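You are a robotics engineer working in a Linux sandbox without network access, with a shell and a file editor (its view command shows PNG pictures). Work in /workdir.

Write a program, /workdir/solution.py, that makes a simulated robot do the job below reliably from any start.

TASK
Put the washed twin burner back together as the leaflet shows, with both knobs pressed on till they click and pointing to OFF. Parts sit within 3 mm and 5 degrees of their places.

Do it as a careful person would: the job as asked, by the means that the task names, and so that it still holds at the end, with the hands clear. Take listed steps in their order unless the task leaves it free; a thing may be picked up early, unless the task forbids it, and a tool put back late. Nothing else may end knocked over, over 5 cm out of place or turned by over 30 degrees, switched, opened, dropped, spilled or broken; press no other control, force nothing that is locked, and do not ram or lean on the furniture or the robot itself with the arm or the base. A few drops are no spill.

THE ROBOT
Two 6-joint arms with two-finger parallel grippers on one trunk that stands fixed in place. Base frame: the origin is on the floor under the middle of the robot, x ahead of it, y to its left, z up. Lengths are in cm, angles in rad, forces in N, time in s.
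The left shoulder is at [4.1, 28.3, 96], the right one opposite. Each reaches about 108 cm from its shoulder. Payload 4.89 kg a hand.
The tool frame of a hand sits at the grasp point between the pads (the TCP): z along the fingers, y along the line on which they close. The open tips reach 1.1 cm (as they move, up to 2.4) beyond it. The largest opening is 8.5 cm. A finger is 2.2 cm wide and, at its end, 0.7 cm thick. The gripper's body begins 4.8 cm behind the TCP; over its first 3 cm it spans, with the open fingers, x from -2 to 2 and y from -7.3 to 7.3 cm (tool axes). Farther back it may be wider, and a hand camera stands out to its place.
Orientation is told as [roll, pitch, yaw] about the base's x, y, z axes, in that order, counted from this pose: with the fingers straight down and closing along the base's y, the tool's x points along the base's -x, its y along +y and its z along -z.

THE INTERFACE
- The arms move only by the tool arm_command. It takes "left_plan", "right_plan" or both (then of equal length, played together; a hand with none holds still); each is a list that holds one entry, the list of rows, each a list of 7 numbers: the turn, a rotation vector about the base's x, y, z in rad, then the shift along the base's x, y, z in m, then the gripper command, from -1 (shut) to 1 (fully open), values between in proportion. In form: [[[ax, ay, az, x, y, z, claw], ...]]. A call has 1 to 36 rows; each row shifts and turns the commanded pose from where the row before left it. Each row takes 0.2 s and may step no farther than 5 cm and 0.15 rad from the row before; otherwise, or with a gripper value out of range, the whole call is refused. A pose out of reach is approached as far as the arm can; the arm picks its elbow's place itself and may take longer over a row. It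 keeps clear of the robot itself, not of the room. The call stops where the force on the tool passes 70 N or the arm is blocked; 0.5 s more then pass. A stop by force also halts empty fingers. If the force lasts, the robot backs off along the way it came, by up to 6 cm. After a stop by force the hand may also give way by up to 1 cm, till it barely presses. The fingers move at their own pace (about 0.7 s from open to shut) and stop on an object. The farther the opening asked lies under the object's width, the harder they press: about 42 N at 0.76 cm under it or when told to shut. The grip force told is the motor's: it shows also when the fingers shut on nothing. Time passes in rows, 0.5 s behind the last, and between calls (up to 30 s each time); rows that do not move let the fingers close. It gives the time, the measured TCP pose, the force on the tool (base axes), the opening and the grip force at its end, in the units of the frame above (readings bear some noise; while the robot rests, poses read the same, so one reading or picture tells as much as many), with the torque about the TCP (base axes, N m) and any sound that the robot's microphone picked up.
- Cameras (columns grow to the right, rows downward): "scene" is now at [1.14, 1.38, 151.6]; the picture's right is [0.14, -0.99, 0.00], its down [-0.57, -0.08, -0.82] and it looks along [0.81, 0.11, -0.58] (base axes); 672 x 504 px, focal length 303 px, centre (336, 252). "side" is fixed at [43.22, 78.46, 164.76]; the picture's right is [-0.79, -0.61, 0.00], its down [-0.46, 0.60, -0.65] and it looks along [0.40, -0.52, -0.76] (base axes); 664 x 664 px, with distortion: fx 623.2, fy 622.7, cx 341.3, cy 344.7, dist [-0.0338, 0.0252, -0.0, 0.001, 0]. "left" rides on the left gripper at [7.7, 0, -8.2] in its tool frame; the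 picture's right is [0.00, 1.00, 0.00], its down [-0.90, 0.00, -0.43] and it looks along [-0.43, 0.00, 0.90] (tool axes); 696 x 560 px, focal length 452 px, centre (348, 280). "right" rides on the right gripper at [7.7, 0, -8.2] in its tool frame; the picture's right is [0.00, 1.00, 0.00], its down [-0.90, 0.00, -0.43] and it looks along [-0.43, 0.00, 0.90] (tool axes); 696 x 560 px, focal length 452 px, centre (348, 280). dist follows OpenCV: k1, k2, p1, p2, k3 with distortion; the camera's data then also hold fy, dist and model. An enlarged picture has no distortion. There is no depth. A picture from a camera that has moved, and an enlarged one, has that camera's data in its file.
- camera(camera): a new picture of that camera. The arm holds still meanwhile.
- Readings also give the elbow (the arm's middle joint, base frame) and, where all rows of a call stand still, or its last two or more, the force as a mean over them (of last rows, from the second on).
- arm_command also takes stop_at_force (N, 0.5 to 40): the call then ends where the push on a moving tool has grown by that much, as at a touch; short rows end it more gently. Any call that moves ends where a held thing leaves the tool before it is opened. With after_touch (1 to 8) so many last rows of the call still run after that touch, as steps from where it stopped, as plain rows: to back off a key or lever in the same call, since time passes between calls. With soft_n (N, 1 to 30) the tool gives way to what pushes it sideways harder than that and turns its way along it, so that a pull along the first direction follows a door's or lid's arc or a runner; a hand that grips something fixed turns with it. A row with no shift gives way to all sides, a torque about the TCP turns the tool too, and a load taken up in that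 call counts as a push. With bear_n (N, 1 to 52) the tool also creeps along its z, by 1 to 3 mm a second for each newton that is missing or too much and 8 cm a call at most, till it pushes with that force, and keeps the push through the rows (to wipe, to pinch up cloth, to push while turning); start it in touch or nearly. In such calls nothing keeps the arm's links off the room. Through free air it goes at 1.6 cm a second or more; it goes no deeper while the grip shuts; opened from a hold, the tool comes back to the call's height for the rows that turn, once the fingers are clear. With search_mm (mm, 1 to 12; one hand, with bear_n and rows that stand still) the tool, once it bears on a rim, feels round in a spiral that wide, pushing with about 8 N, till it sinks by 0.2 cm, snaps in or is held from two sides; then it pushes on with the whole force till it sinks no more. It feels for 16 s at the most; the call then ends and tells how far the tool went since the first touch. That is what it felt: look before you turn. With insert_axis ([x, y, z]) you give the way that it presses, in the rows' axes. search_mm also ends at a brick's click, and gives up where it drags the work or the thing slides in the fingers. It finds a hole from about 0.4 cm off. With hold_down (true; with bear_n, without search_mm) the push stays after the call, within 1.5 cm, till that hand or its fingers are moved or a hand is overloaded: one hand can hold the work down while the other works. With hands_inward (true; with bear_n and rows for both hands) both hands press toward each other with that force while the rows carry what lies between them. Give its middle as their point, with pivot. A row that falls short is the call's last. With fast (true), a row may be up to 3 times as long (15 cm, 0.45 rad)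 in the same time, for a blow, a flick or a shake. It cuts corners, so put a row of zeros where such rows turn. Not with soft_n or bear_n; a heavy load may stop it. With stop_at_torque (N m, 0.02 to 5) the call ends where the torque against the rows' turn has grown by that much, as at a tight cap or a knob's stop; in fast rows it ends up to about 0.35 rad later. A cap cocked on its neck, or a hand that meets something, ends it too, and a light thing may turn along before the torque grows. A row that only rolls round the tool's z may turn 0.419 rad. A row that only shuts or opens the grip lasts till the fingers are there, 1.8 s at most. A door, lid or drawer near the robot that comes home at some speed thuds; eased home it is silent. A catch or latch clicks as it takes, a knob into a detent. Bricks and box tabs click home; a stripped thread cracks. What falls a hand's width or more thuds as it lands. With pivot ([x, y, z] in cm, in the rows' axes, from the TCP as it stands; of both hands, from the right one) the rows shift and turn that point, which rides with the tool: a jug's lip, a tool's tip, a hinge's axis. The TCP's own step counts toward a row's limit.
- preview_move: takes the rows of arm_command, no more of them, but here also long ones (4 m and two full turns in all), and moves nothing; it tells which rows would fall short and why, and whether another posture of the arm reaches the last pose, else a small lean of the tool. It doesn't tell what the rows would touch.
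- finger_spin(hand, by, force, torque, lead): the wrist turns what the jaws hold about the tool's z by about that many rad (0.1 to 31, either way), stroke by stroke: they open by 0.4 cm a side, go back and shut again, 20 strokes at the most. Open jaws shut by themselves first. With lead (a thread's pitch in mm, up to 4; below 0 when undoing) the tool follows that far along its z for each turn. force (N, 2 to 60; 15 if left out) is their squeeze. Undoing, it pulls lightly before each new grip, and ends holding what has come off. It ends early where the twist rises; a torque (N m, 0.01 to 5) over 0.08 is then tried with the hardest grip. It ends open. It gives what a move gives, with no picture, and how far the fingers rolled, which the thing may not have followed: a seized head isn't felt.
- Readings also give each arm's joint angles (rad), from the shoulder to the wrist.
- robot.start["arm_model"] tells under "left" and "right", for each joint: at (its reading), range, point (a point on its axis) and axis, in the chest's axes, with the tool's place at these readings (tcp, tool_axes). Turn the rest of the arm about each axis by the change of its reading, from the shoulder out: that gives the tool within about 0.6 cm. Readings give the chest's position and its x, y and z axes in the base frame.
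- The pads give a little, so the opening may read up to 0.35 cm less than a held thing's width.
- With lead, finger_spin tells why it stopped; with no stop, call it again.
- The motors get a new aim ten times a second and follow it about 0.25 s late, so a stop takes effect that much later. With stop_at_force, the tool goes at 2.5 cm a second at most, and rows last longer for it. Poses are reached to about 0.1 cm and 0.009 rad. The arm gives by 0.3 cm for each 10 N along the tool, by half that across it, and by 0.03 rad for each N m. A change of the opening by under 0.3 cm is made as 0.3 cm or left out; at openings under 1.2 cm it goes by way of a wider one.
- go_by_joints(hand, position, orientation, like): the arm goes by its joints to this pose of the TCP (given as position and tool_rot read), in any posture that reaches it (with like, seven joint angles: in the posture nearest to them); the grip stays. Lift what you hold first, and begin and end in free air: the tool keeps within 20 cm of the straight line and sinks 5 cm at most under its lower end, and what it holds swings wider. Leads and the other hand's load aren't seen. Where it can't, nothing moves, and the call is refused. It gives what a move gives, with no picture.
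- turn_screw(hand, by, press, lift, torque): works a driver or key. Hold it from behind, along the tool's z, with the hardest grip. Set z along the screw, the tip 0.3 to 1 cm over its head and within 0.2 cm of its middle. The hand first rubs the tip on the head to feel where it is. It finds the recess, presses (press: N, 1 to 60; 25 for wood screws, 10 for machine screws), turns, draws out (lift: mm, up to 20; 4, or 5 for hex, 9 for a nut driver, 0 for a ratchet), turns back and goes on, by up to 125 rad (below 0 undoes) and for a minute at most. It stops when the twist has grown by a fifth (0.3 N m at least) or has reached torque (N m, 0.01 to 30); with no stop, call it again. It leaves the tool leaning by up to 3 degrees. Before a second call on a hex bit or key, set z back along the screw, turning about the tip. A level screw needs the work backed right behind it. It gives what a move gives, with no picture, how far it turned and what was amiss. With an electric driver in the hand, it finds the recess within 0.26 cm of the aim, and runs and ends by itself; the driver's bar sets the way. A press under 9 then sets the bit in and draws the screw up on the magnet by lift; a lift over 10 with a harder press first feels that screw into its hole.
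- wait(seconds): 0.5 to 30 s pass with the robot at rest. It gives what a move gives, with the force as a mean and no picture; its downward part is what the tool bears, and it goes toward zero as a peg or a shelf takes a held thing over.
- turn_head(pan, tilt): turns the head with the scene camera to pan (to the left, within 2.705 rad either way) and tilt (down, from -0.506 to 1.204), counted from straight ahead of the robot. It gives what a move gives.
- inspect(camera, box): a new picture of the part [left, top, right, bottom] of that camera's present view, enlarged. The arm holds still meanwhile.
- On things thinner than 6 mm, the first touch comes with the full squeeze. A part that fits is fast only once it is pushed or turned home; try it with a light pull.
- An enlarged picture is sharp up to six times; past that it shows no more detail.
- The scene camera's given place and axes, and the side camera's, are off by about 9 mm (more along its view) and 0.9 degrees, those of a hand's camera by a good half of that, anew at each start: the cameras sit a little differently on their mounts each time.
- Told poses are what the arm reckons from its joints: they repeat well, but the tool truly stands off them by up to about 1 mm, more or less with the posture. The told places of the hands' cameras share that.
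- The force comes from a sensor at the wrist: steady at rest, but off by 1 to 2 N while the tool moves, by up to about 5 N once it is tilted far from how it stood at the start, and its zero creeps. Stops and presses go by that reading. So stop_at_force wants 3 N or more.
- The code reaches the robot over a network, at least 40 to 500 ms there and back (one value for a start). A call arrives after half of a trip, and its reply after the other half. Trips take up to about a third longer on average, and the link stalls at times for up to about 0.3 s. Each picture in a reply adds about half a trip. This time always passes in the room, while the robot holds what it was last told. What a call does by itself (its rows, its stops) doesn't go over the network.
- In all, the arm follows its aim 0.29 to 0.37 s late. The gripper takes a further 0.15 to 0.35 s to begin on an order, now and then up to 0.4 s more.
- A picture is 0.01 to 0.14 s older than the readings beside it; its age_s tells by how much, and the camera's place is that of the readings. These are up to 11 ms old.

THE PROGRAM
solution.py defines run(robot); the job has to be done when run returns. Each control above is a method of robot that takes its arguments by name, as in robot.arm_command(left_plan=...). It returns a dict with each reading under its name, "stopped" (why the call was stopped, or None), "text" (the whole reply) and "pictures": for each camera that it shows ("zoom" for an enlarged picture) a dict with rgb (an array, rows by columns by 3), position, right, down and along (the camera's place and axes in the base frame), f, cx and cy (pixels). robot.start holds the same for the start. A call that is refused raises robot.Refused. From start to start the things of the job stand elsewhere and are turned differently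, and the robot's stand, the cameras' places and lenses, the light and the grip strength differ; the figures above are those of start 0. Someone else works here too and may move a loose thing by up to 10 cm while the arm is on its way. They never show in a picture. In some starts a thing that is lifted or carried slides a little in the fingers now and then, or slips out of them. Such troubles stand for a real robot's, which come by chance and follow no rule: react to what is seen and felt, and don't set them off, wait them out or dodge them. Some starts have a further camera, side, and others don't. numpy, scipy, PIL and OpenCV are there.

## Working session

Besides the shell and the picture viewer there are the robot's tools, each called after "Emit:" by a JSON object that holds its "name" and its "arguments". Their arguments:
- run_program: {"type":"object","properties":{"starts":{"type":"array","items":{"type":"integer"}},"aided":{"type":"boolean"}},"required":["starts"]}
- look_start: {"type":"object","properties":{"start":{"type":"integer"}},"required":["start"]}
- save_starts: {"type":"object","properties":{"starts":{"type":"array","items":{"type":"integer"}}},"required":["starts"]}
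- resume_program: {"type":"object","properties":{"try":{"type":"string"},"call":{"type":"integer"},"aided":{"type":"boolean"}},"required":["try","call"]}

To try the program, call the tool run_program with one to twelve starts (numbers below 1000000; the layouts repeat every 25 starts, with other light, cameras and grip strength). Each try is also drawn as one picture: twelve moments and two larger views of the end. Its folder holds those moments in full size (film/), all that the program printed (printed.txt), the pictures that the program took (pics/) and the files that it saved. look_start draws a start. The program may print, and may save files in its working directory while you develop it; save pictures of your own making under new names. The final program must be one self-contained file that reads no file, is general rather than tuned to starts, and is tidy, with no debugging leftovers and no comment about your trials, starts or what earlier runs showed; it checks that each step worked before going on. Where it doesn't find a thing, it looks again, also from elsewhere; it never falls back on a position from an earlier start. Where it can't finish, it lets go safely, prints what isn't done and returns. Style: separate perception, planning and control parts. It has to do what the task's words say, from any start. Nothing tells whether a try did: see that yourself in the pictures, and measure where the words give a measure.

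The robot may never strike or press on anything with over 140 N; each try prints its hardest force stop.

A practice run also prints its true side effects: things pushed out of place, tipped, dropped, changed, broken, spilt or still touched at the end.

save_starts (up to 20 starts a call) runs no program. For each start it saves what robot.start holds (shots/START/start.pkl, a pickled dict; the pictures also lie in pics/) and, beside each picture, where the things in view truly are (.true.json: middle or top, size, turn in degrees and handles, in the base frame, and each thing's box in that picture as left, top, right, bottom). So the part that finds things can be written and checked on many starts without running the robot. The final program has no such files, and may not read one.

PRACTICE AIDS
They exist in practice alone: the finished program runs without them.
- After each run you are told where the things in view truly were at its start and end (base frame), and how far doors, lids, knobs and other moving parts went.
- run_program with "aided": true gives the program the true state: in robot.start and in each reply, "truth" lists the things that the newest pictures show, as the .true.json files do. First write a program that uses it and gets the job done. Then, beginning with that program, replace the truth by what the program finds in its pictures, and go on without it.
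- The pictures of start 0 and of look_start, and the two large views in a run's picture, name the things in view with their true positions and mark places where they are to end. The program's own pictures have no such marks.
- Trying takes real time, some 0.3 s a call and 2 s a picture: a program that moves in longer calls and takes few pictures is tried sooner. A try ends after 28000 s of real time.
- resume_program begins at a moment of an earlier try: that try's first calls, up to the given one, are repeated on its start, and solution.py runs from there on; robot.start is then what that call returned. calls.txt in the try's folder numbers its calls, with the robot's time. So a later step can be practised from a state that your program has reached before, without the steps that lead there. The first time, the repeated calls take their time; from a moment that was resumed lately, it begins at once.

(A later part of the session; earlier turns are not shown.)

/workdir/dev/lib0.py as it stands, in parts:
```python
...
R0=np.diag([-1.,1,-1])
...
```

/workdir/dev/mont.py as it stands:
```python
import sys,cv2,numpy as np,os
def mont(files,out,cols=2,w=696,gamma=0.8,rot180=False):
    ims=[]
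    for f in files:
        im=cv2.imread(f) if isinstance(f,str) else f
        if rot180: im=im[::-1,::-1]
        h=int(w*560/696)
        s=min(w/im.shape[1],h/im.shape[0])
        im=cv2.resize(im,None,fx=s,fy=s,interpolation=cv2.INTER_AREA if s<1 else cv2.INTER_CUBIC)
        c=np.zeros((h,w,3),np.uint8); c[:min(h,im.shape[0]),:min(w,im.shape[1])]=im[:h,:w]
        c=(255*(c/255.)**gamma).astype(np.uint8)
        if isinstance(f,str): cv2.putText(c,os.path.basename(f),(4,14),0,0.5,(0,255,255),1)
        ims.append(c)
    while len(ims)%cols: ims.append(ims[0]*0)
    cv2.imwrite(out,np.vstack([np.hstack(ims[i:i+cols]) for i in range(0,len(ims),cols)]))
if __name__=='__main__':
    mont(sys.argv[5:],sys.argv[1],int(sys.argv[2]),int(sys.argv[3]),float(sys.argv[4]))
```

Emit:
{"name": "run_program", "arguments": {"starts": [0], "aided": true}}

```text
start 0: the program ran to its end; ended at 129 s after 86 calls; force stops 0; side effects: none; picture: runs/005_start0/film.png
truly, at the start (base frame, cm): twin burner middle [87.9, 7.9, 78.7], turned -86.0 degrees; drip pan middle [68.5, 48.8, 75.0], turned 47.0 degrees; large burner head middle [68.0, 29.9, 75.4], turned 4.0 degrees; large flame ring middle [65.8, 6.1, 74.6], turned 19.0 degrees; large burner cap middle [87.7, 39.1, 74.7], turned -99.0 degrees; round pan stand middle [105.3, 45.6, 76.4], turned 105.0 degrees; drip pan middle [68.1, -29.8, 75.0], turned -124.0 degrees; small burner head middle [67.6, -8.9, 75.4], turned 92.0 degrees; small flame ring middle [67.2, 14.5, 74.6], turned 20.0 degrees; small burner cap middle [85.8, -25.5, 74.7], turned -37.0 degrees; round pan stand middle [99.4, -30.8, 76.4], turned 178.0 degrees; burner knob middle [67.8, 22.0, 75.4], turned -105.0 degrees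; burner knob middle [69.1, -2.2, 75.4], turned -70.0 degrees
truly, at the end (base frame, cm): twin burner middle [87.9, 7.9, 78.7], turned -86.0 degrees; drip pan middle [68.5, 48.8, 75.0], turned 47.0 degrees; large burner head middle [68.0, 29.9, 75.4], turned 4.0 degrees; large flame ring middle [65.8, 6.1, 74.6], turned 19.0 degrees; large burner cap middle [87.7, 39.1, 74.7], turned -99.0 degrees; round pan stand middle [105.3, 45.6, 76.4], turned 105.0 degrees; drip pan middle [68.1, -29.8, 75.0], turned -124.0 degrees; small burner head middle [67.6, -8.9, 75.4], turned 92.0 degrees; small flame ring middle [67.2, 14.5, 74.6], turned 20.0 degrees; small burner cap middle [85.8, -25.5, 74.7], turned -37.0 degrees; round pan stand middle [99.4, -30.8, 76.4], turned 178.0 degrees; burner knob middle [67.8, 22.0, 75.4], turned -105.0 degrees; burner knob middle [69.1, -2.2, 75.4], turned -70.0 degrees
 [ 60.  50. 105.] 0 0 ik [54.26 -0.4 ] err [ 0.07  0.04 -0.01] [0.    0.    0.002] F [-0.7, -0.2, -0.4] gap 8.53 q7 -0.393 t 75.5 None
right [75.55 -0.62 97.48] 0.3 -0.2 ik [69.28 -0.07] err [-0.04  0.04  0.06] [-0.004  0.007 -0.   ] F [-0.4, -0.2, 0.0] gap 8.53 q7 0.075 t 78.1 None
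right [78.11  0.18 90.06] 0.3 -0.4 ik [65.17 -0.07] err [ 0.02 -0.05  0.05] [ 0.003 -0.002 -0.001] F [-0.4, 0.0, 0.1] gap 8.53 q7 0.07 t 79.8 None
right [80.2  -0.84 97.61] 1.8 0.2 ik [79.51  1.39] err [ 0.01  0.03 -0.1 ] [0.008 0.002 0.006] F [0.1, 0.1, 0.0] gap 8.53 q7 -1.4 t 83.3 None
right [80.51  0.5  97.27] 3.0 0.45 ik [70.02  2.62] err [-0.05 -0.04  0.04] [-0.004 -0.001 -0.002] F [0.0, -0.6, -0.1] gap 8.53 q7 -2.618 t 86.4 None
right [ 70. -10. 100.] 0.5 0 ik [66.56  0.22] err [-0.01 -0.02 -0.09] [-0.003 -0.001 -0.004] F [0.0, 0.3, -0.3] gap 8.53 q7 -0.22 t 91.4 None
right [79.05  2.44 97.43] -1.2 0.1 ik [78.33 -1.56] err [ 0.05  0.12 -0.01] [-0.002 -0.001  0.001] F [-0.2, -0.2, -0.1] gap 8.53 q7 1.56 t 94.8 None
right [81.65 -0.63 97.27] -2.3 0.45 ik [68.71 -2.62] err [-0.05  0.04  0.08] [-0.    -0.003 -0.   ] F [-0.2, 0.5, -0.4] gap 8.53 q7 2.625 t 97.8 None
right [87.22 -6.11 86.89] -2.3 0.55 ik [67.65 -2.55] err [ 0.02 -0.03  0.01] [0.001 0.004 0.002] F [-0.9, 0.3, 0.3] gap 8.53 q7 2.548 t 99.5 None
right [ 60. -20. 105.] 0 0 ik [57.34 -0.15] err [ 0.05 -0.04  0.01] [0.002 0.    0.003] F [-0.2, 0.5, -0.1] gap 8.53 q7 0.15 t 104.2 None
left [ 62.  18. 102.] 0 0 ik [57.93  0.18] err [ 0.01 -0.04 -0.03] [ 0.002  0.002 -0.005] F [-0.8, 0.7, -0.6] gap 8.53 q7 0.18 t 106.6 None
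left [ 62.  18. 102.] 1.57 0 ik [57.93  1.75] err [0.   0.01 0.06] [ 0.004 -0.004  0.003] F [-0.5, 0.5, 0.2] gap 8.53 q7 1.759 t 109.8 None
right [ 62. -10. 104.] 1.57 -1.0 ik [50.46  1.63] err [0.06 0.08 0.03] [0.    0.005 0.006] F [-0.6, 0.4, -0.7] gap 8.53 q7 -1.635 t 113.5 None
left -> [ 62.01  18.   102.05] at [ 62.01  18.01 102.06] [-0.003 -0.004  1.572] F [-0.3, 0.8, -0.4] gap 8.53 None []
left -> [ 62.01  18.01 102.06] at [ 62.01  18.01 102.06] [-0.003 -0.004  1.572] F [-0.5, 0.4, 0.0] gap 5.92 None []
left -> [ 62.01  18.01 102.06] at [ 62.01  18.01 102.06] [-0.003 -0.004  1.572] F [-0.4, 0.7, -0.2] gap 0.0 None []
left [ 62.  18. 102.] 0 0 ik [57.93  0.18] err [ 0.   -0.01 -0.11] [-0.    -0.002 -0.002] F [-0.3, 1.1, 0.1] gap 8.53 q7 0.182 t 124.7 None
left [ 62.  18. 102.] -1.57 0 ik [57.93 -1.39] err [0.02 0.   0.01] [0.002 0.004 0.004] F [-0.2, 0.7, -0.1] gap 8.53 q7 -1.384 t 128.2 None
```

```bash
cd /workdir; R=$(ls -d runs/*|tail -1); cat $R/printed.txt; python3 dev/mont.py view/a.png 3 600 0.6 $R/grip*.png;  python3 dev/mont.py view/b.png 5 360 0.8 $R/cal*.png
```

```text
left [ 70.  25. 100.] 0 0 ik [6.167e+01 6.000e-02] err [0.   0.01 0.03] [-0.002  0.003 -0.002] F [-0.6, 0.3, 0.5] gap 8.53 q7 0.054 t 1.8 None
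zero [69.98, 25.03, 99.99] [-0.002, 0.0, 0.0] 2.8 [-1.1, 0.0, 0.2]
zero [69.98, 25.03, 100.0] [-0.002, 0.0, 0.0] 3.8 [-0.8, 0.2, 0.0]
zero [69.98, 25.03, 100.0] [0.0, 0.0, 0.0] 4.9 [-0.7, 0.1, 0.2]
zero4 [69.98, 25.03, 100.0] [0.0, 0.0, 0.0] 6.5 [-0.7, 0.2, 0.2]
zero4 [69.98, 25.03, 100.0] [0.0, 0.0, 0.0] 8.1 [-0.6, -0.1, 0.1]
x+.02 [69.98, 25.03, 100.0] [0.0, 0.0, 0.0] 9.2 [-0.7, -0.1, 0.1]
x+.02 [69.98, 25.03, 100.0] [0.0, 0.0, 0.0] 10.2 [-0.5, 0.0, 0.2]
x+.02 [69.98, 25.03, 100.0] [0.0, 0.0, 0.0] 11.2 [-0.9, 0.2, 0.1]
x+.02 [70.08, 25.04, 99.98] [-0.002, 0.0, 0.0] 12.2 [-0.5, 0.0, 0.3]
x+.02 [70.07, 25.03, 99.99] [-0.002, 0.0, 0.0] 13.3 [-0.5, 0.1, 0.3]
x+.1 [70.15, 25.06, 100.01] [-0.002, 0.0, 0.0] 14.3 [-0.7, 0.2, -0.4]
x+.1 [70.26, 25.07, 100.0] [-0.002, 0.0, 0.0] 15.3 [-0.9, 0.2, -0.4]
x+.1 [70.36, 25.08, 100.02] [-0.002, 0.0, 0.0] 16.4 [-0.9, 0.3, -0.3]
x+.1 [70.48, 25.0, 100.0] [0.0, 0.0, 0.0] 17.4 [-0.6, 0.5, -0.3]
x+.1 [70.58, 25.02, 100.0] [0.0, 0.0, 0.0] 18.4 [-0.8, 0.7, -0.3]
z-1 [70.58, 25.03, 99.0] [0.0, 0.0, 0.0] 19.5 [-0.2, 0.5, 0.3]
z-1 [70.59, 25.03, 98.0] [0.0, 0.0, 0.0] 20.5 [-0.4, -0.3, 0.5]
z-1 [70.58, 25.03, 96.97] [0.0, 0.0, 0.0] 21.5 [0.2, 0.4, 0.3]
z-1 [70.59, 25.0, 96.06] [-0.002, 0.0, 0.0] 22.6 [-0.4, 0.1, 0.3]
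z-1 [70.61, 25.04, 95.02] [0.0, 0.0, 0.0] 23.6 [-0.8, 0.0, 0.6]
z-1 [70.61, 25.01, 94.02] [0.0, 0.0, 0.0] 24.6 [-0.6, 0.8, 0.4]
z+1 [70.6, 25.04, 94.97] [-0.002, 0.0, 0.0] 26.0 [-0.7, 0.1, 0.0]
z+1 [70.59, 25.02, 95.98] [-0.002, 0.0, 0.0] 27.5 [-0.4, 0.7, -0.1]
z+1 [70.6, 25.02, 97.01] [0.0, 0.0, 0.0] 28.9 [-0.4, 0.0, -0.1]
z-1 slow [70.57, 25.02, 96.03] [-0.002, 0.0, 0.0] 30.7 [-0.7, -0.3, 0.0]
z-1 slow [70.6, 25.01, 94.97] [0.0, 0.0, 0.0] 32.5 [-0.3, 0.4, -0.1]
z-1 slow [70.58, 25.03, 93.99] [0.0, 0.0, 0.0] 34.4 [-0.4, 0.6, 0.5]
z-1 slow [70.61, 25.02, 93.07] [0.0, 0.0, 0.0] 36.2 [-1.3, 0.0, 1.0]
[70.6, 25.03, 93.07] [0.0, 0.0, 0.0]
left [78.8  12.   98.89] 0 0 ik [72.82  0.22] err [-0.06 -0.01 -0.05] [ 0.002  0.002 -0.   ] F [-0.5, 0.2, 0.1] gap 8.53 q7 0.22 t 39.5 None
left [78.87 12.   90.62] 0 -0.3 ik [63.19  0.23] err [0.02 0.07 0.06] [-0.005  0.002 -0.001] F [0.0, -0.3, 1.0] gap 8.53 q7 0.229 t 41.2 None
left [83.69 18.33 97.08] -1.5 0 ik [74.53 -1.37] err [ 0.01 -0.04 -0.11] [-0.004 -0.003 -0.003] F [0.3, -0.7, -0.1] gap 8.53 q7 -1.372 t 44.7 None
left [81.6  12.87 97.43] -2.7 0.4 ik [67.35 -2.46] err [-0.03  0.06  0.06] [0.004 0.001 0.004] F [-0.7, 0.4, 0.8] gap 8.53 q7 -2.457 t 47.9 None
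left [84.53 14.25 91.78] -2.7 0.1 ik [73.05 -2.51] err [ 0.03 -0.   -0.  ] [-0.003 -0.003  0.003] F [-0.4, 0.1, 0.5] gap 8.53 q7 -2.505 t 49.8 None
left [82.2  11.22 94.43] -1.5 0.4 ik [79.04 -1.14] err [-0.09 -0.04 -0.1 ] [ 0.    -0.002  0.   ] F [-0.3, 1.5, -0.2] gap 8.53 q7 -1.141 t 53.0 None
left [81.13 14.   94.67] 0 0.15 ik [76.49  0.18] err [0.1  0.07 0.05] [-0.006  0.003 -0.001] F [-0.2, 0.6, -0.4] gap 8.53 q7 0.175 t 56.5 None
left [83.69  9.67 97.08] 1.5 0 ik [77.33  1.73] err [ 0.02 -0.01  0.04] [ 0.003 -0.    -0.001] F [-0.5, 0.8, -0.2] gap 8.53 q7 1.735 t 60.0 None
left [82.2  16.78 94.43] 1.5 0.4 ik [70.49  1.53] err [ 0.04 -0.02  0.04] [ 0.002  0.004 -0.005] F [0.4, -0.7, 0.0] gap 8.53 q7 1.525 t 61.8 None
left [83.17 14.12 99.27] 2.5 0.45 ik [65.11  2.66] err [0.01 0.04 0.06] [-0.    -0.002  0.003] F [-1.1, -1.1, 0.3] gap 8.53 q7 2.665 t 64.5 None
left [87.03 20.79 87.27] 2.6 0.45 ik [63.94  2.68] err [ 0.03 -0.05 -0.09] [ 0.001  0.002 -0.003] F [-1.2, -1.4, 0.8] gap 8.53 q7 2.674 t 66.4 None
left [87.18 -0.42 87.09] 2.4 0.5 ik [70.77  2.73] err [-0.06 -0.02  0.  ] [-0.001  0.002  0.003] F [-0.6, -1.5, 0.1] gap 8.53 q7 2.73 t 68.5 None
left [76.45 10.33 85.27] 2.4 0.45 ik [57.18  2.62] err [-0.03 -0.   -0.09] [-0.001 -0.001 -0.004] F [-0.2, -1.3, 0.5] gap 8.53 q7 2.615 t 70.4 None
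left [ 60.  50. 105.] 0 0 ik [54.26 -0.4 ] err [ 0.07  0.04 -0.01] [0.    0.    0.002] F [-0.7, -0.2, -0.4] gap 8.53 q7 -0.393 t 75.5 None
right [75.55 -0.62 97.48] 0.3 -0.2 ik [69.28 -0.07] err [-0.04  0.04  0.06] [-0.004  0.007 -0.   ] F [-0.4, -0.2, 0.0] gap 8.53 q7 0.075 t 78.1 None
right [78.11  0.18 90.06] 0.3 -0.4 ik [65.17 -0.07] err [ 0.02 -0.05  0.05] [ 0.003 -0.002 -0.001] F [-0.4, 0.0, 0.1] gap 8.53 q7 0.07 t 79.8 None
right [80.2  -0.84 97.61] 1.8 0.2 ik [79.51  1.39] err [ 0.01  0.03 -0.1 ] [0.008 0.002 0.006] F [0.1, 0.1, 0.0] gap 8.53 q7 -1.4 t 83.3 None
right [80.51  0.5  97.27] 3.0 0.45 ik [70.02  2.62] err [-0.05 -0.04  0.04] [-0.004 -0.001 -0.002] F [0.0, -0.6, -0.1] gap 8.53 q7 -2.618 t 86.4 None
right [ 70. -10. 100.] 0.5 0 ik [66.56  0.22] err [-0.01 -0.02 -0.09] [-0.003 -0.001 -0.004] F [0.0, 0.3, -0.3] gap 8.53 q7 -0.22 t 91.4 None
right [79.05  2.44 97.43] -1.2 0.1 ik [78.33 -1.56] err [ 0.05  0.12 -0.01] [-0.002 -0.001  0.001] F [-0.2, -0.2, -0.1] gap 8.53 q7 1.56 t 94.8 None
right [81.65 -0.63 97.27] -2.3 0.45 ik [68.71 -2.62] err [-0.05  0.04  0.08] [-0.    -0.003 -0.   ] F [-0.2, 0.5, -0.4] gap 8.53 q7 2.625 t 97.8 None
right [87.22 -6.11 86.89] -2.3 0.55 ik [67.65 -2.55] err [ 0.02 -0.03  0.01] [0.001 0.004 0.002] F [-0.9, 0.3, 0.3] gap 8.53 q7 2.548 t 99.5 None
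right [ 60. -20. 105.] 0 0 ik [57.34 -0.15] err [ 0.05 -0.04  0.01] [0.002 0.    0.003] F [-0.2, 0.5, -0.1] gap 8.53 q7 0.15 t 104.2 None
left [ 62.  18. 102.] 0 0 ik [57.93  0.18] err [ 0.01 -0.04 -0.03] [ 0.002  0.002 -0.005] F [-0.8, 0.7, -0.6] gap 8.53 q7 0.18 t 106.6 None
left [ 62.  18. 102.] 1.57 0 ik [57.93  1.75] err [0.   0.01 0.06] [ 0.004 -0.004  0.003] F [-0.5, 0.5, 0.2] gap 8.53 q7 1.759 t 109.8 None
right [ 62. -10. 104.] 1.57 -1.0 ik [50.46  1.63] err [0.06 0.08 0.03] [0.    0.005 0.006] F [-0.6, 0.4, -0.7] gap 8.53 q7 -1.635 t 113.5 None
left -> [ 62.01  18.   102.05] at [ 62.01  18.01 102.06] [-0.003 -0.004  1.572] F [-0.3, 0.8, -0.4] gap 8.53 None []
left -> [ 62.01  18.01 102.06] at [ 62.01  18.01 102.06] [-0.003 -0.004  1.572] F [-0.5, 0.4, 0.0] gap 5.92 None []
left -> [ 62.01  18.01 102.06] at [ 62.01  18.01 102.06] [-0.003 -0.004  1.572] F [-0.4, 0.7, -0.2] gap 0.0 None []
left [ 62.  18. 102.] 0 0 ik [57.93  0.18] err [ 0.   -0.01 -0.11] [-0.    -0.002 -0.002] F [-0.3, 1.1, 0.1] gap 8.53 q7 0.182 t 124.7 None
left [ 62.  18. 102.] -1.57 0 ik [57.93 -1.39] err [0.02 0.   0.01] [0.002 0.004 0.004] F [-0.2, 0.7, -0.1] gap 8.53 q7 -1.384 t 128.2 None
```

View /workdir/view/a.png

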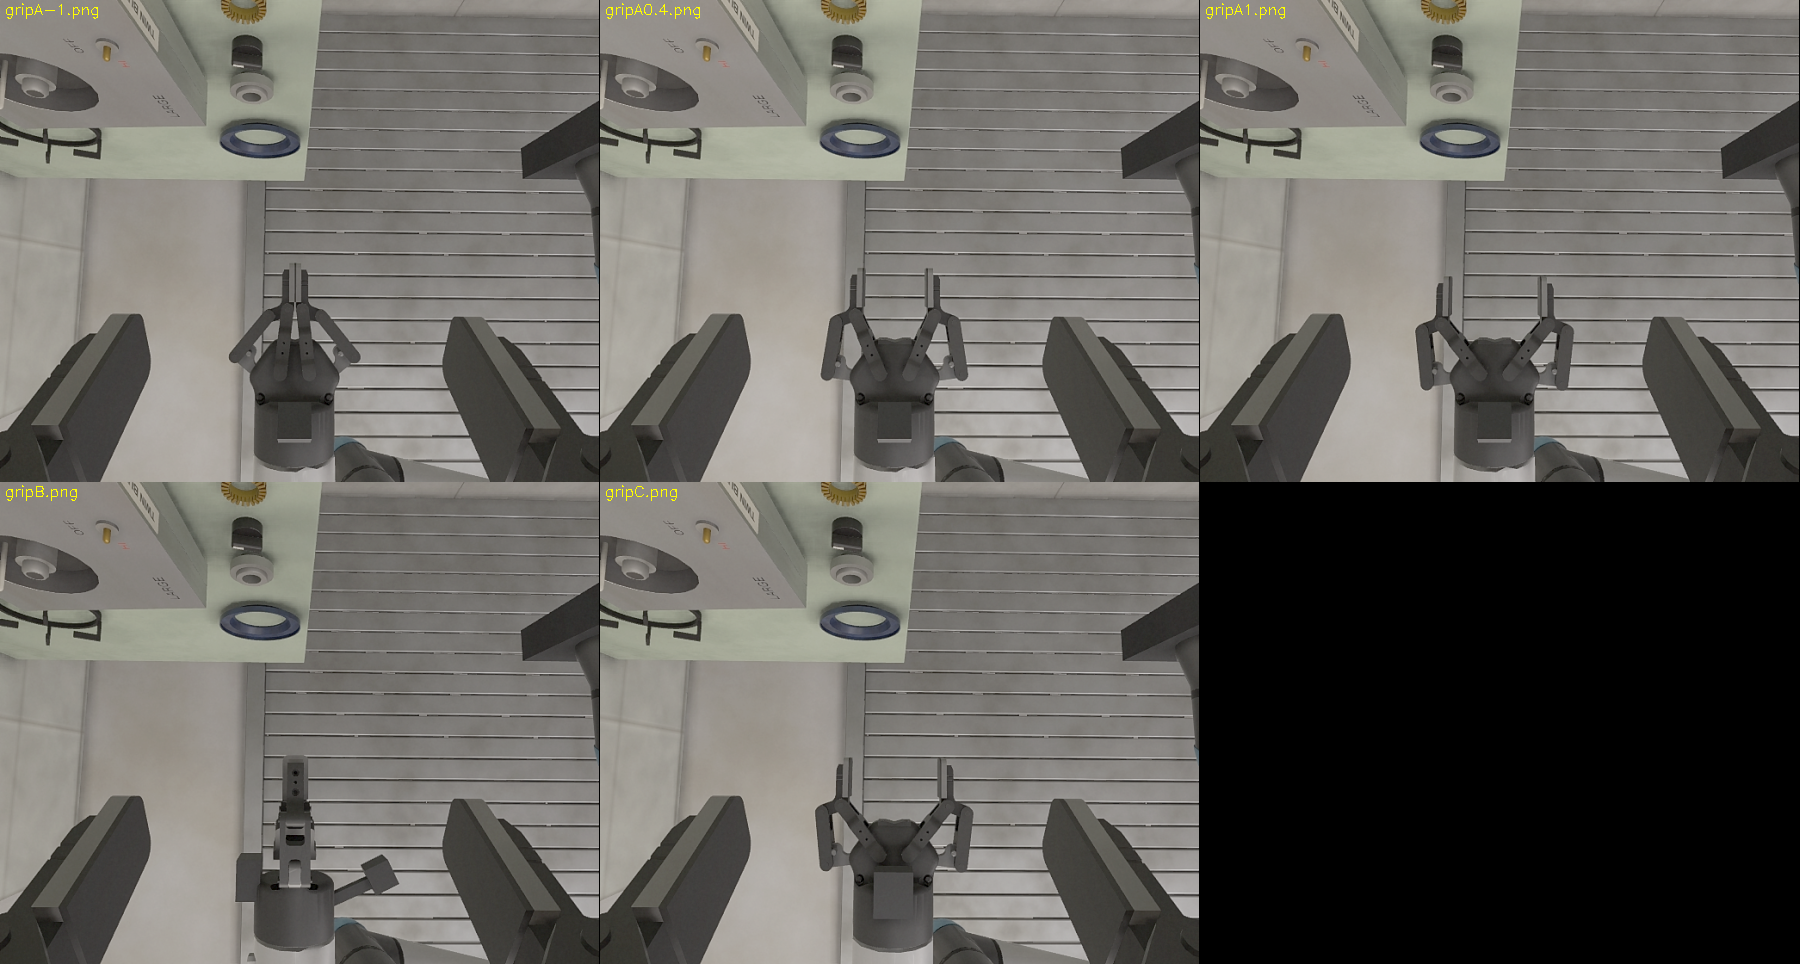

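View /workdir/view/b.png

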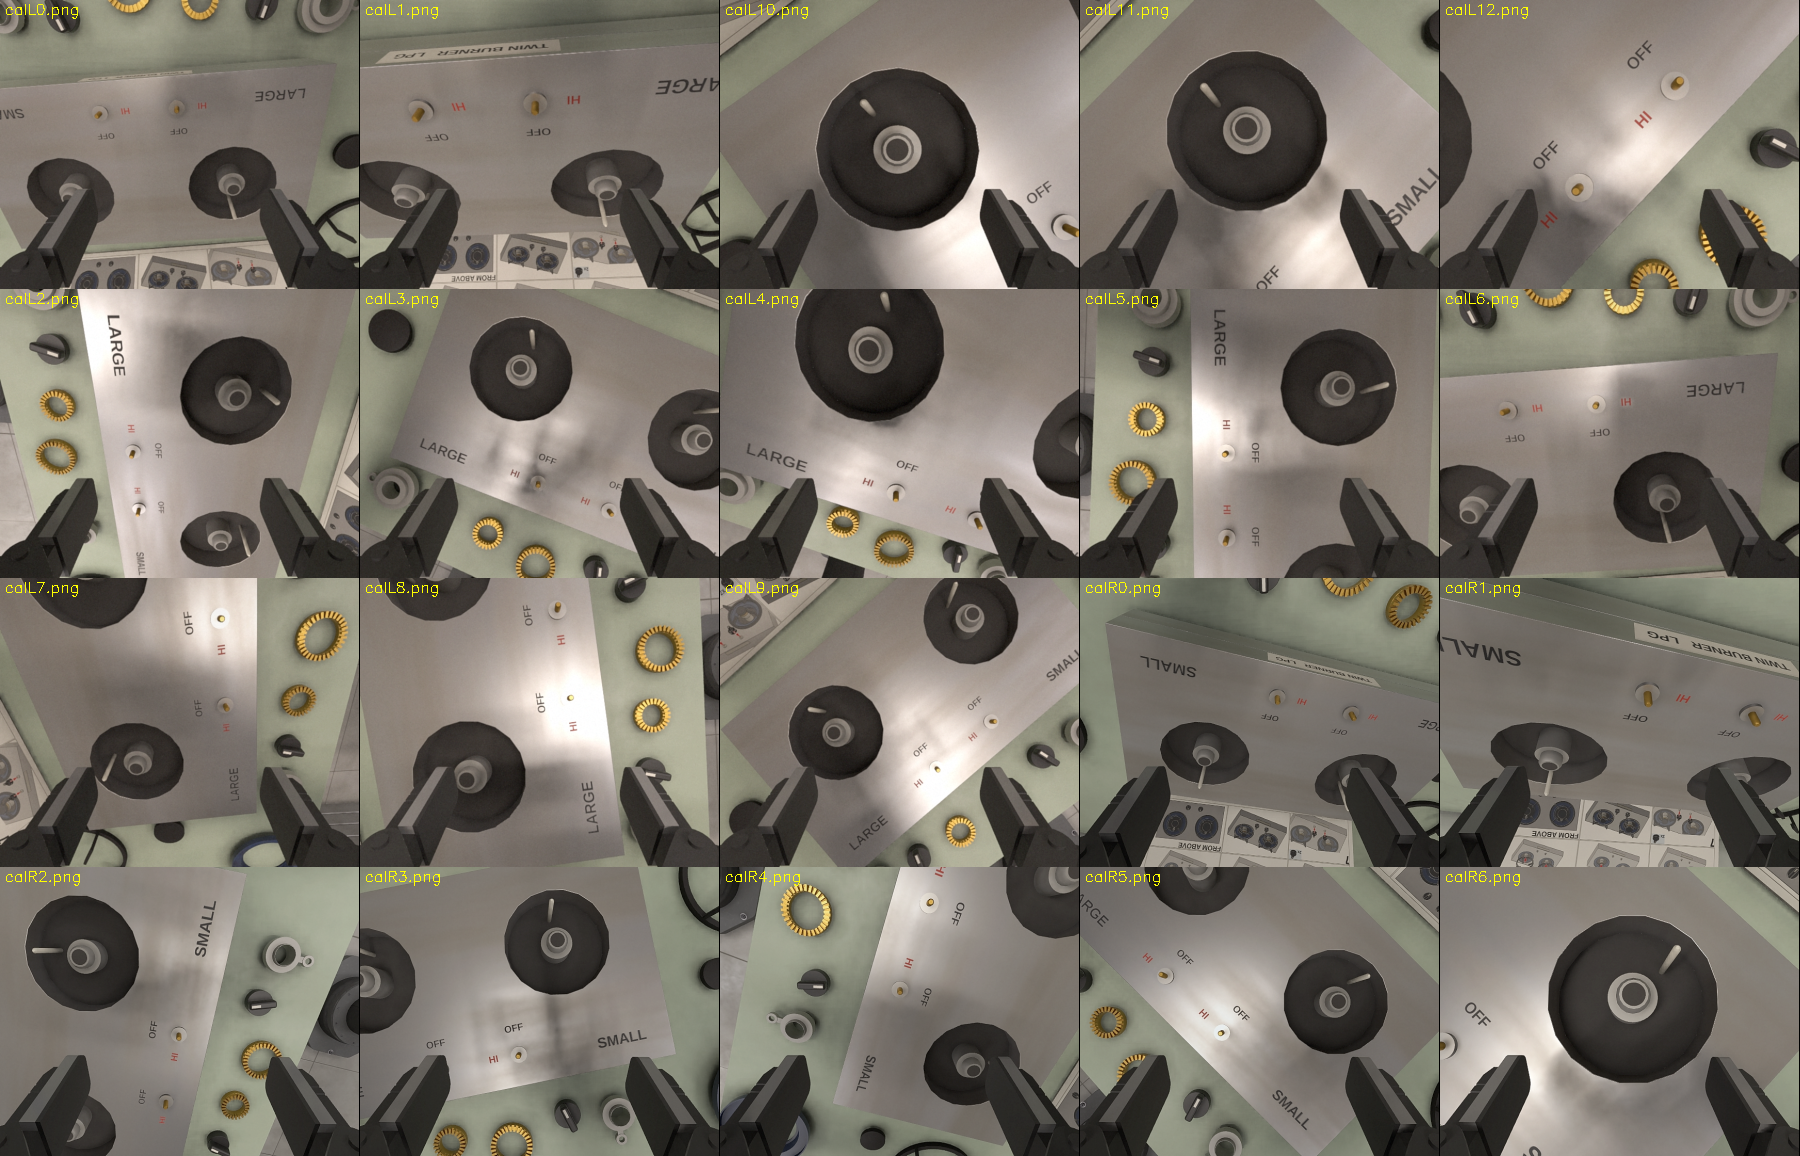

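```bash
cd /workdir; cat > dev/geo.py <<'E'
import numpy as np, cv2, pickle, math
from scipy.spatial.transform import Rotation as Rot
from scipy.optimize import least_squares
class View:
    def __init__(s,pic,cam=None,name=''):
        s.rgb=pic['rgb']; s.img=cv2.GaussianBlur(pic['rgb'].astype(np.float32),(0,0),0.7)
        s.C0=np.array(pic['position'],float)
        R=np.stack([pic['right'],pic['down'],pic['along']],1); u,_,vt=np.linalg.svd(R); s.R0=u@vt
        s.f,s.cx,s.cy=pic['f'],pic['cx']-0.5,pic['cy']-0.5; s.cam=cam; s.name=name
        s.set(np.zeros(6))
    def set(s,m):
        s.C=s.C0+s.R0@m[:3]; s.R=s.R0@Rot.from_rotvec(m[3:6]).as_matrix()
    def proj(s,P):
        q=(np.asarray(P)-s.C)@s.R
        return q[...,:2]/q[...,2:]*s.f+[s.cx,s.cy]
    def back(s,u,z):
        u=np.asarray(u,float)
        d=np.concatenate([(u-[s.cx,s.cy])/s.f,np.ones(u.shape[:-1]+(1,))],-1)@s.R.T
        return s.C+d*((z-s.C[2])/d[...,2])[...,None]
    def rect(s,c,z,half,res,yaw=0):
        g=np.arange(-half,half,res); X,Y=np.meshgrid(g,-g)
        co,si=math.cos(yaw),math.sin(yaw)
        P=np.stack([c[0]+co*X-si*Y,c[1]+si*X+co*Y,0*X+z],-1)
        u=s.proj(P).astype(np.float32)
        return cv2.remap(s.rgb,u[...,0],u[...,1],cv2.INTER_CUBIC)
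def load(f,cam=None):
    r=pickle.load(open(f,'rb')); k,p=list(r['pictures'].items())[0]
    v=View(p,cam or k,f.split('/')[-1]); v.truth=r.get('truth'); return v
def ring(x,y,r,z,n=48,a0=0,a1=2*math.pi):
    a=a0+(np.arange(n)+.5)/n*(a1-a0)
    return np.stack([x+r*np.cos(a),y+r*np.sin(a),0*a+z],1),np.stack([-np.sin(a),np.cos(a),0*a],1)
def seg(p,q,n=10):
    p,q=np.array(p,float),np.array(q,float); t=(np.arange(n)+.5)/n
    return p+t[:,None]*(q-p),np.tile((q-p)/np.linalg.norm(q-p),(n,1))
def rod(x,y,r,z0,z1,C,n=6):
    d=C[:2]-[x,y]; L=np.linalg.norm(d); a=math.atan2(d[1],d[0]); b=math.acos(min(1,r/L))
    o=[seg((x+r*math.cos(a+s*b),y+r*math.sin(a+s*b),z0),(x+r*math.cos(a+s*b),y+r*math.sin(a+s*b),z1),n) for s in(1,-1)]
    return np.vstack([o[0][0],o[1][0]]),np.vstack([o[0][1],o[1][1]])
def hidden(P,C,tubes,eps=0.03):
    h=np.zeros(len(P),bool); D=C-P
    for x,y,ri,ro,z0,z1 in tubes:
        ta=(z0+eps-P[:,2])/D[:,2]; tb=(z1-eps-P[:,2])/D[:,2]
        t0=np.clip(np.minimum(ta,tb),0,1); t1=np.clip(np.maximum(ta,tb),0,1)
        A=P[:,:2]-[x,y]; d=D[:,:2]
        tm=np.clip(-(A*d).sum(1)/((d*d).sum(1)+1e-12),t0,t1)
        f=lambda t:np.linalg.norm(A+t[:,None]*d,axis=1)
        h|=(t1>t0)&(f(tm)<ro-eps)&((np.maximum(f(t0),f(t1))>ri+eps)|(ri==0))
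    return h
def fingermask(v,u):
    if v.f>600: return np.zeros(len(u),bool)
    return (u[:,1]>355)&(np.abs(u[:,0]-348)>140)&(np.abs(u[:,0]-348)<230+(u[:,1]-355)*0.9)
def search(v,P,T,L):
    u=v.proj(P); t=v.proj(P+0.01*T)-u; t/=np.linalg.norm(t,axis=1)[:,None]+1e-12
    n=np.stack([-t[:,1],t[:,0]],1)
    s=np.arange(-L-1.5,L+1.51,0.5)
    prof=0
    for k in(-1,0,1):
        g=(u[:,None]+k*t[:,None]+s[None,:,None]*n[:,None]).astype(np.float32)
        prof=prof+cv2.remap(v.img,g[...,0],g[...,1],cv2.INTER_CUBIC)/3
    G=np.linalg.norm(prof[:,2:]-prof[:,:-2],axis=2); s=s[1:-1]
    pk=(G[:,1:-1]>=G[:,2:])&(G[:,1:-1]>G[:,:-2])
    sc=np.where(pk,np.sqrt(G[:,1:-1])*np.exp(-0.5*(s[1:-1]/(0.6*L))**2),0)
    i=sc.argmax(1)+1; r=np.arange(len(u))
    a,b,c=G[r,i-1],G[r,i],G[r,i+1]
    off=s[i]+0.25*(a-c)/np.minimum(a-2*b+c,-1e-6)
    H,W=v.img.shape[:2]
    ok=(sc.max(1)>0)&(b>2.5)&(u[:,0]>3)&(u[:,0]<W-4)&(u[:,1]>3)&(u[:,1]<H-4)&~fingermask(v,u)
    return u+off[:,None]*n,n,ok,b
def bundle(views,model,par,free,Ls=(12,6,3,2,2),verbose=True):
    """model(par,view)-> (R,t), {name:(P,T)}, tubes  in the part's frame"""
    par=dict(par)
    def setv(p):
        for v in views: v.set(np.array([p.get(f'{v.cam}{i}',0.) for i in range(6)]))
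    def pts(p,v):
        (R,t),E,tubes=model(p,v)
        P=np.vstack([e[0] for e in E.values()]); T=np.vstack([e[1] for e in E.values()])
        return P,T,R,t,E,tubes
    for L in Ls:
        setv(par); M=[]
        for v in views:
            P,T,R,t,E,tubes=pts(par,v)
            q,n,ok,b=search(v,P@R.T+t,T@R.T,L*max(1,(v.f/452)**0.5))
            ok&=~hidden(P,(v.C-t)@R,tubes)
            M.append((q,n,ok,np.minimum(1,b/15)**0.5/max(1,v.f/452)**0.5))
        def res(x):
            p=dict(par); p.update(zip(free,x)); setv(p); o=[]
            for v,(q,n,ok,w) in zip(views,M):
                P,T,R,t,E,_=pts(p,v)
                o.append((((v.proj(P@R.T+t)-q)*n).sum(1)*w)[ok])
            return np.concatenate(o)
        sol=least_squares(res,[par.get(k,0.) for k in free],loss='cauchy',f_scale=max(0.4,L/5),x_scale='jac',max_nfev=8)
        par.update(zip(free,sol.x)); setv(par)
        if verbose: print(L,'med',np.median(np.abs(sol.fun)).round(3),len(sol.fun))
    return par
def draw(v,model,par,scale=1):
    (R,t),E,tubes=model(par,v)
    im=cv2.resize(v.rgb[:,:,::-1],None,fx=scale,fy=scale,interpolation=cv2.INTER_CUBIC)
    for k,(P,T) in E.items():
        h=hidden(P,(v.C-t)@R,tubes)
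        for u in v.proj(P@R.T+t)[~h]:
            if np.abs(u).max()<3000: cv2.circle(im,tuple(np.round(((u+.5)*scale-.5)*16).astype(int)),14,(0,0,255),-1,cv2.LINE_AA,4)
    return im
def Rz(a): return np.array([[math.cos(a),-math.sin(a),0],[math.sin(a),math.cos(a),0],[0,0,1]])
E
cat > dev/t1.py <<'E'
import sys; sys.path.insert(0,'dev')
from geo import *
v=load('runs/005_start0/calL9.pkl')
a=v.rect([87.9,7.9],80,25,0.04,math.radians(-86))
v=load('runs/005_start0/calR3.pkl')
b=v.rect([87.9,7.9],80,25,0.04,math.radians(-86))
cv2.imwrite('view/a.png',np.vstack([a[250:1000],b[250:1000]])[:,:,::-1])
E
python3 dev/t1.py
```

```text
(no output)
```

View /workdir/view/a.png

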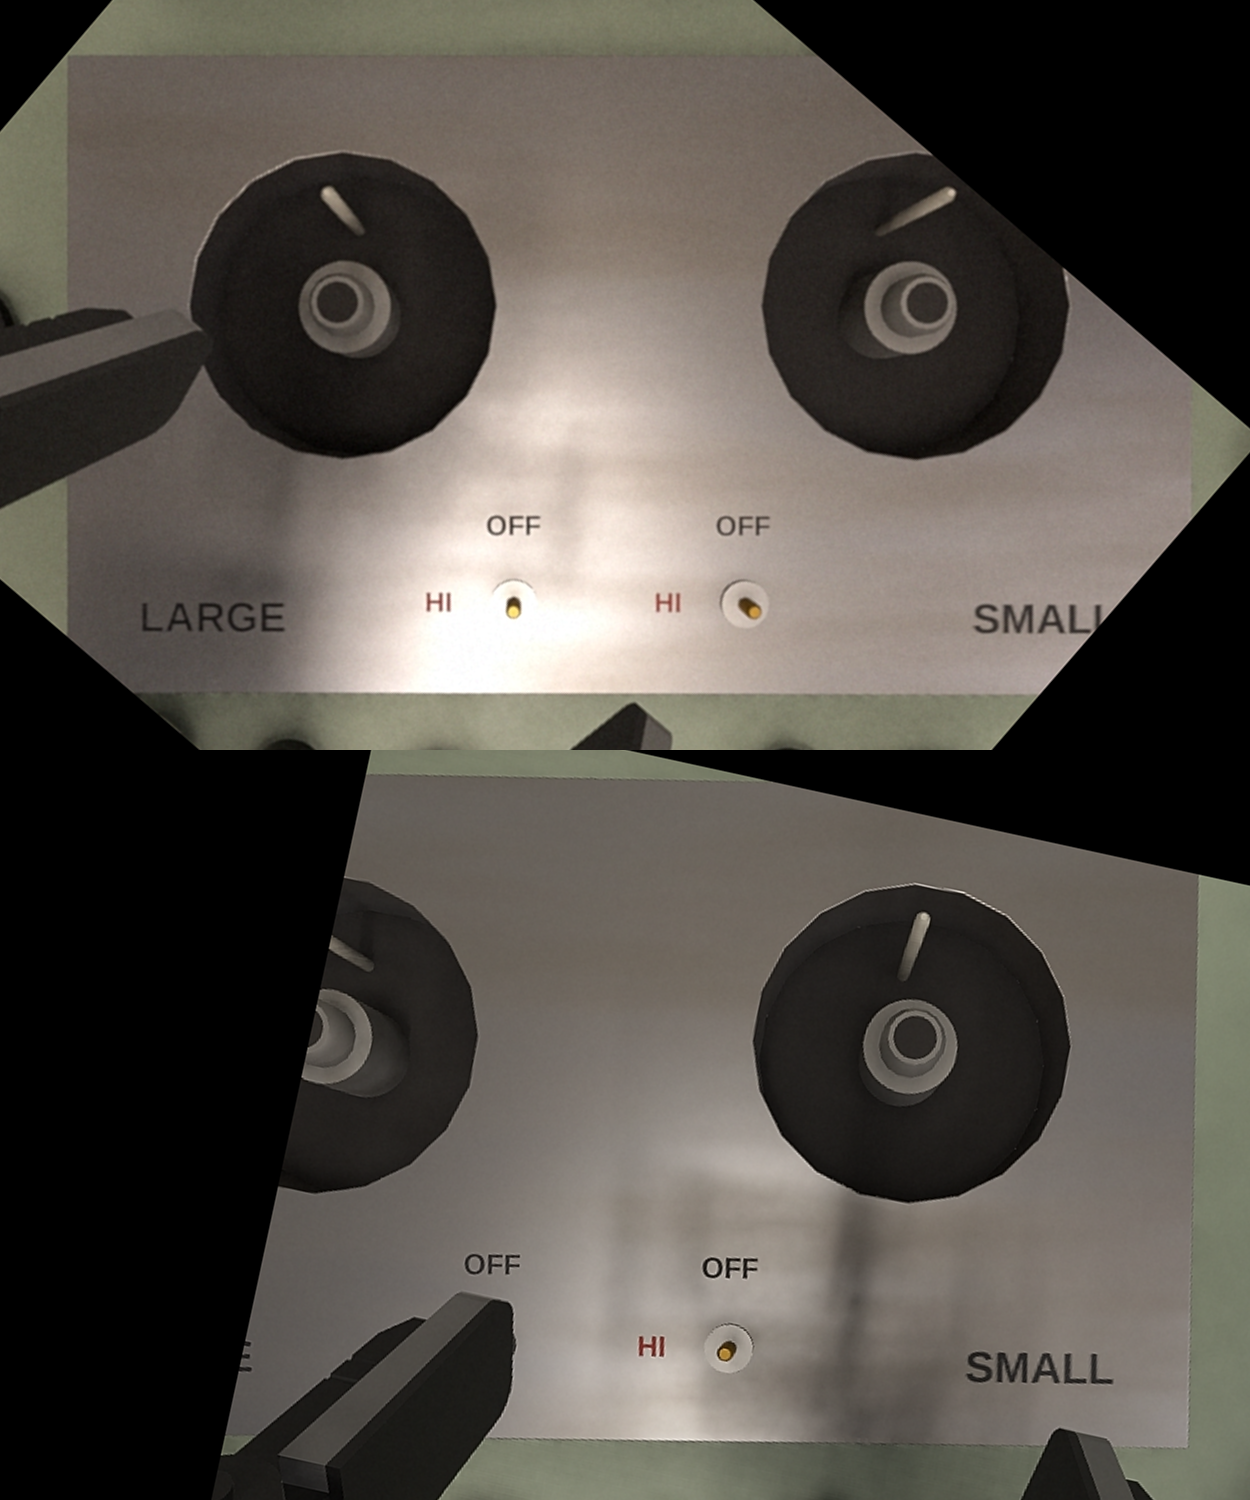

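```bash
cd /workdir; cat > dev/t2.py <<'E'
import sys,glob; sys.path.insert(0,'dev')
from geo import *
from mont import mont
def poly(x,y,r,z,k=20,n=3):
    a=np.arange(k+1)*2*math.pi/k; V=np.stack([x+r*np.cos(a),y+r*np.sin(a),0*a+z],1)
    o=[seg(V[i],V[i+1],n) for i in range(k)]
    return np.vstack([e[0] for e in o]),np.vstack([e[1] for e in o])
LEVEL=0
def model(p,v):
    R=Rz(p['yaw']); t=np.array([p['x'],p['y'],p['z']]); C=(v.C-t)@R
    E={}; tubes=[]
    a,b=p['a'],p['b']
    c=[(-a,-b,0),(a,-b,0),(a,b,0),(-a,b,0)]
    for i in range(4): E[f'e{i}']=seg(c[i],c[(i+1)%4],30)
    for s in(-1,1):
        x,y=s*p['wx'],p['wy']
        E[f'w{s}']=poly(x,y,p['wr'],0)
        if LEVEL>0:
            E[f'sh{s}']=ring(x,y,p['shr'],p['shz'],32)
            E[f'bo{s}']=ring(x,y,p['bor'],p['spz'],24)
            tubes+=[(x,y,0,1.15,-3,p['spz']-.1)]
            E[f'pin{s}']=rod(x,y+p['piny'],p['pinr'],0,2.3,C,5)
            E[f'wa{s}']=ring(s*p['kx'],p['ky'],p['war'],p['waz'],20)
            E[f'k{s}']=rod(s*p['kx'],p['ky'],p['kr'],0.5,1.4,C,4)
            tubes+=[(s*p['kx'],p['ky'],0,.3,0,1.7)]
        if LEVEL>1:
            E[f'sp{s}']=ring(x,y,p['spr'],p['spz'],24)
            E[f'kt{s}']=ring(s*p['kx'],p['ky'],p['ktr'],p['ktz'],12)
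    return (R,t),E,tubes
views=[load(f) for f in sorted(glob.glob('runs/005_start0/cal*.pkl'))]
par=dict(x=87.9,y=7.9,z=80.5,yaw=math.radians(-86),a=22,b=12.5,wx=11.2,wy=2.7,wr=6.0,shr=1.8,shz=-0.3,bor=0.75,spz=1.3,spr=1.0,piny=3.7,pinr=.22,kx=4.5,ky=-9,war=.95,waz=.3,kr=.3,ktr=.22,ktz=1.7)
cams=[f'{c}{i}' for c in('left','right') for i in range(6)]
par=bundle(views,model,par,['x','y','z','yaw']+cams,Ls=(20,12,6))
par=bundle(views,model,par,['x','y','z','yaw','a','b','wx','wy','wr']+cams,Ls=(6,3,2))
print({k:round(float(v),4) for k,v in par.items()})
LEVEL=1
par=bundle(views,model,par,['shr','shz','bor','spz','piny','pinr','kx','ky','war','waz','kr'],Ls=(6,4,3,2))
LEVEL=2
par=bundle(views,model,par,[k for k in par],Ls=(3,2,2))
print({k:round(float(v),4) for k,v in par.items()})
pickle.dump(par,open('dev/par0.pkl','wb'))
mont([draw(views[i],model,par,2) for i in (1,2,4,14)],'view/a.png',2,900)
E
time python3 dev/t2.py
```

```text
20 med 0.466 2345
12 med 0.404 2282
6 med 0.381 2282
6 med 0.303 2282
3 med 0.296 2283
2 med 0.276 2282
{'x': 87.8782, 'y': 7.8505, 'z': 80.9492, 'yaw': -1.5038, 'a': 22.0458, 'b': 12.5069, 'wx': 11.2174, 'wy': 2.6839, 'wr': 6.0171, 'shr': 1.8, 'shz': -0.3, 'bor': 0.75, 'spz': 1.3, 'spr': 1.0, 'piny': 3.7, 'pinr': 0.22, 'kx': 4.5, 'ky': -9.0, 'war': 0.95, 'waz': 0.3, 'kr': 0.3, 'ktr': 0.22, 'ktz': 1.7, 'left0': 0.0972, 'left1': -0.0671, 'left2': -0.3553, 'left3': -0.003, 'left4': -0.002, 'left5': 0.0015, 'right0': -0.1218, 'right1': 0.1848, 'right2': 0.4704, 'right3': -0.0032, 'right4': 0.011, 'right5': -0.0125}
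6 med 0.296 4515
4 med 0.282 4542
3 med 0.279 4545
2 med 0.278 4542
3 med 0.299 5424
2 med 0.273 5057
2 med 0.274 5208
{'x': 87.8839, 'y': 7.8542, 'z': 80.9404, 'yaw': -1.5031, 'a': 22.0489, 'b': 12.5143, 'wx': 11.2202, 'wy': 2.6845, 'wr': 6.0211, 'shr': 1.8171, 'shz': -0.3555, 'bor': 0.7865, 'spz': 0.8645, 'spr': 0.9847, 'piny': 3.6938, 'pinr': 0.2589, 'kx': 4.4899, 'ky': -8.9317, 'war': 0.9021, 'waz': 0.3494, 'kr': 0.2893, 'ktr': 678360122.7195, 'ktz': 11782581222.8304, 'left0': 0.0871, 'left1': -0.0516, 'left2': -0.3548, 'left3': -0.0024, 'left4': -0.0017, 'left5': 0.0008, 'right0': -0.1108, 'right1': 0.1922, 'right2': 0.4602, 'right3': -0.0026, 'right4': 0.0106, 'right5': -0.0132}
real	0m26.564s
user	0m33.324s
sys	0m0.180s
```

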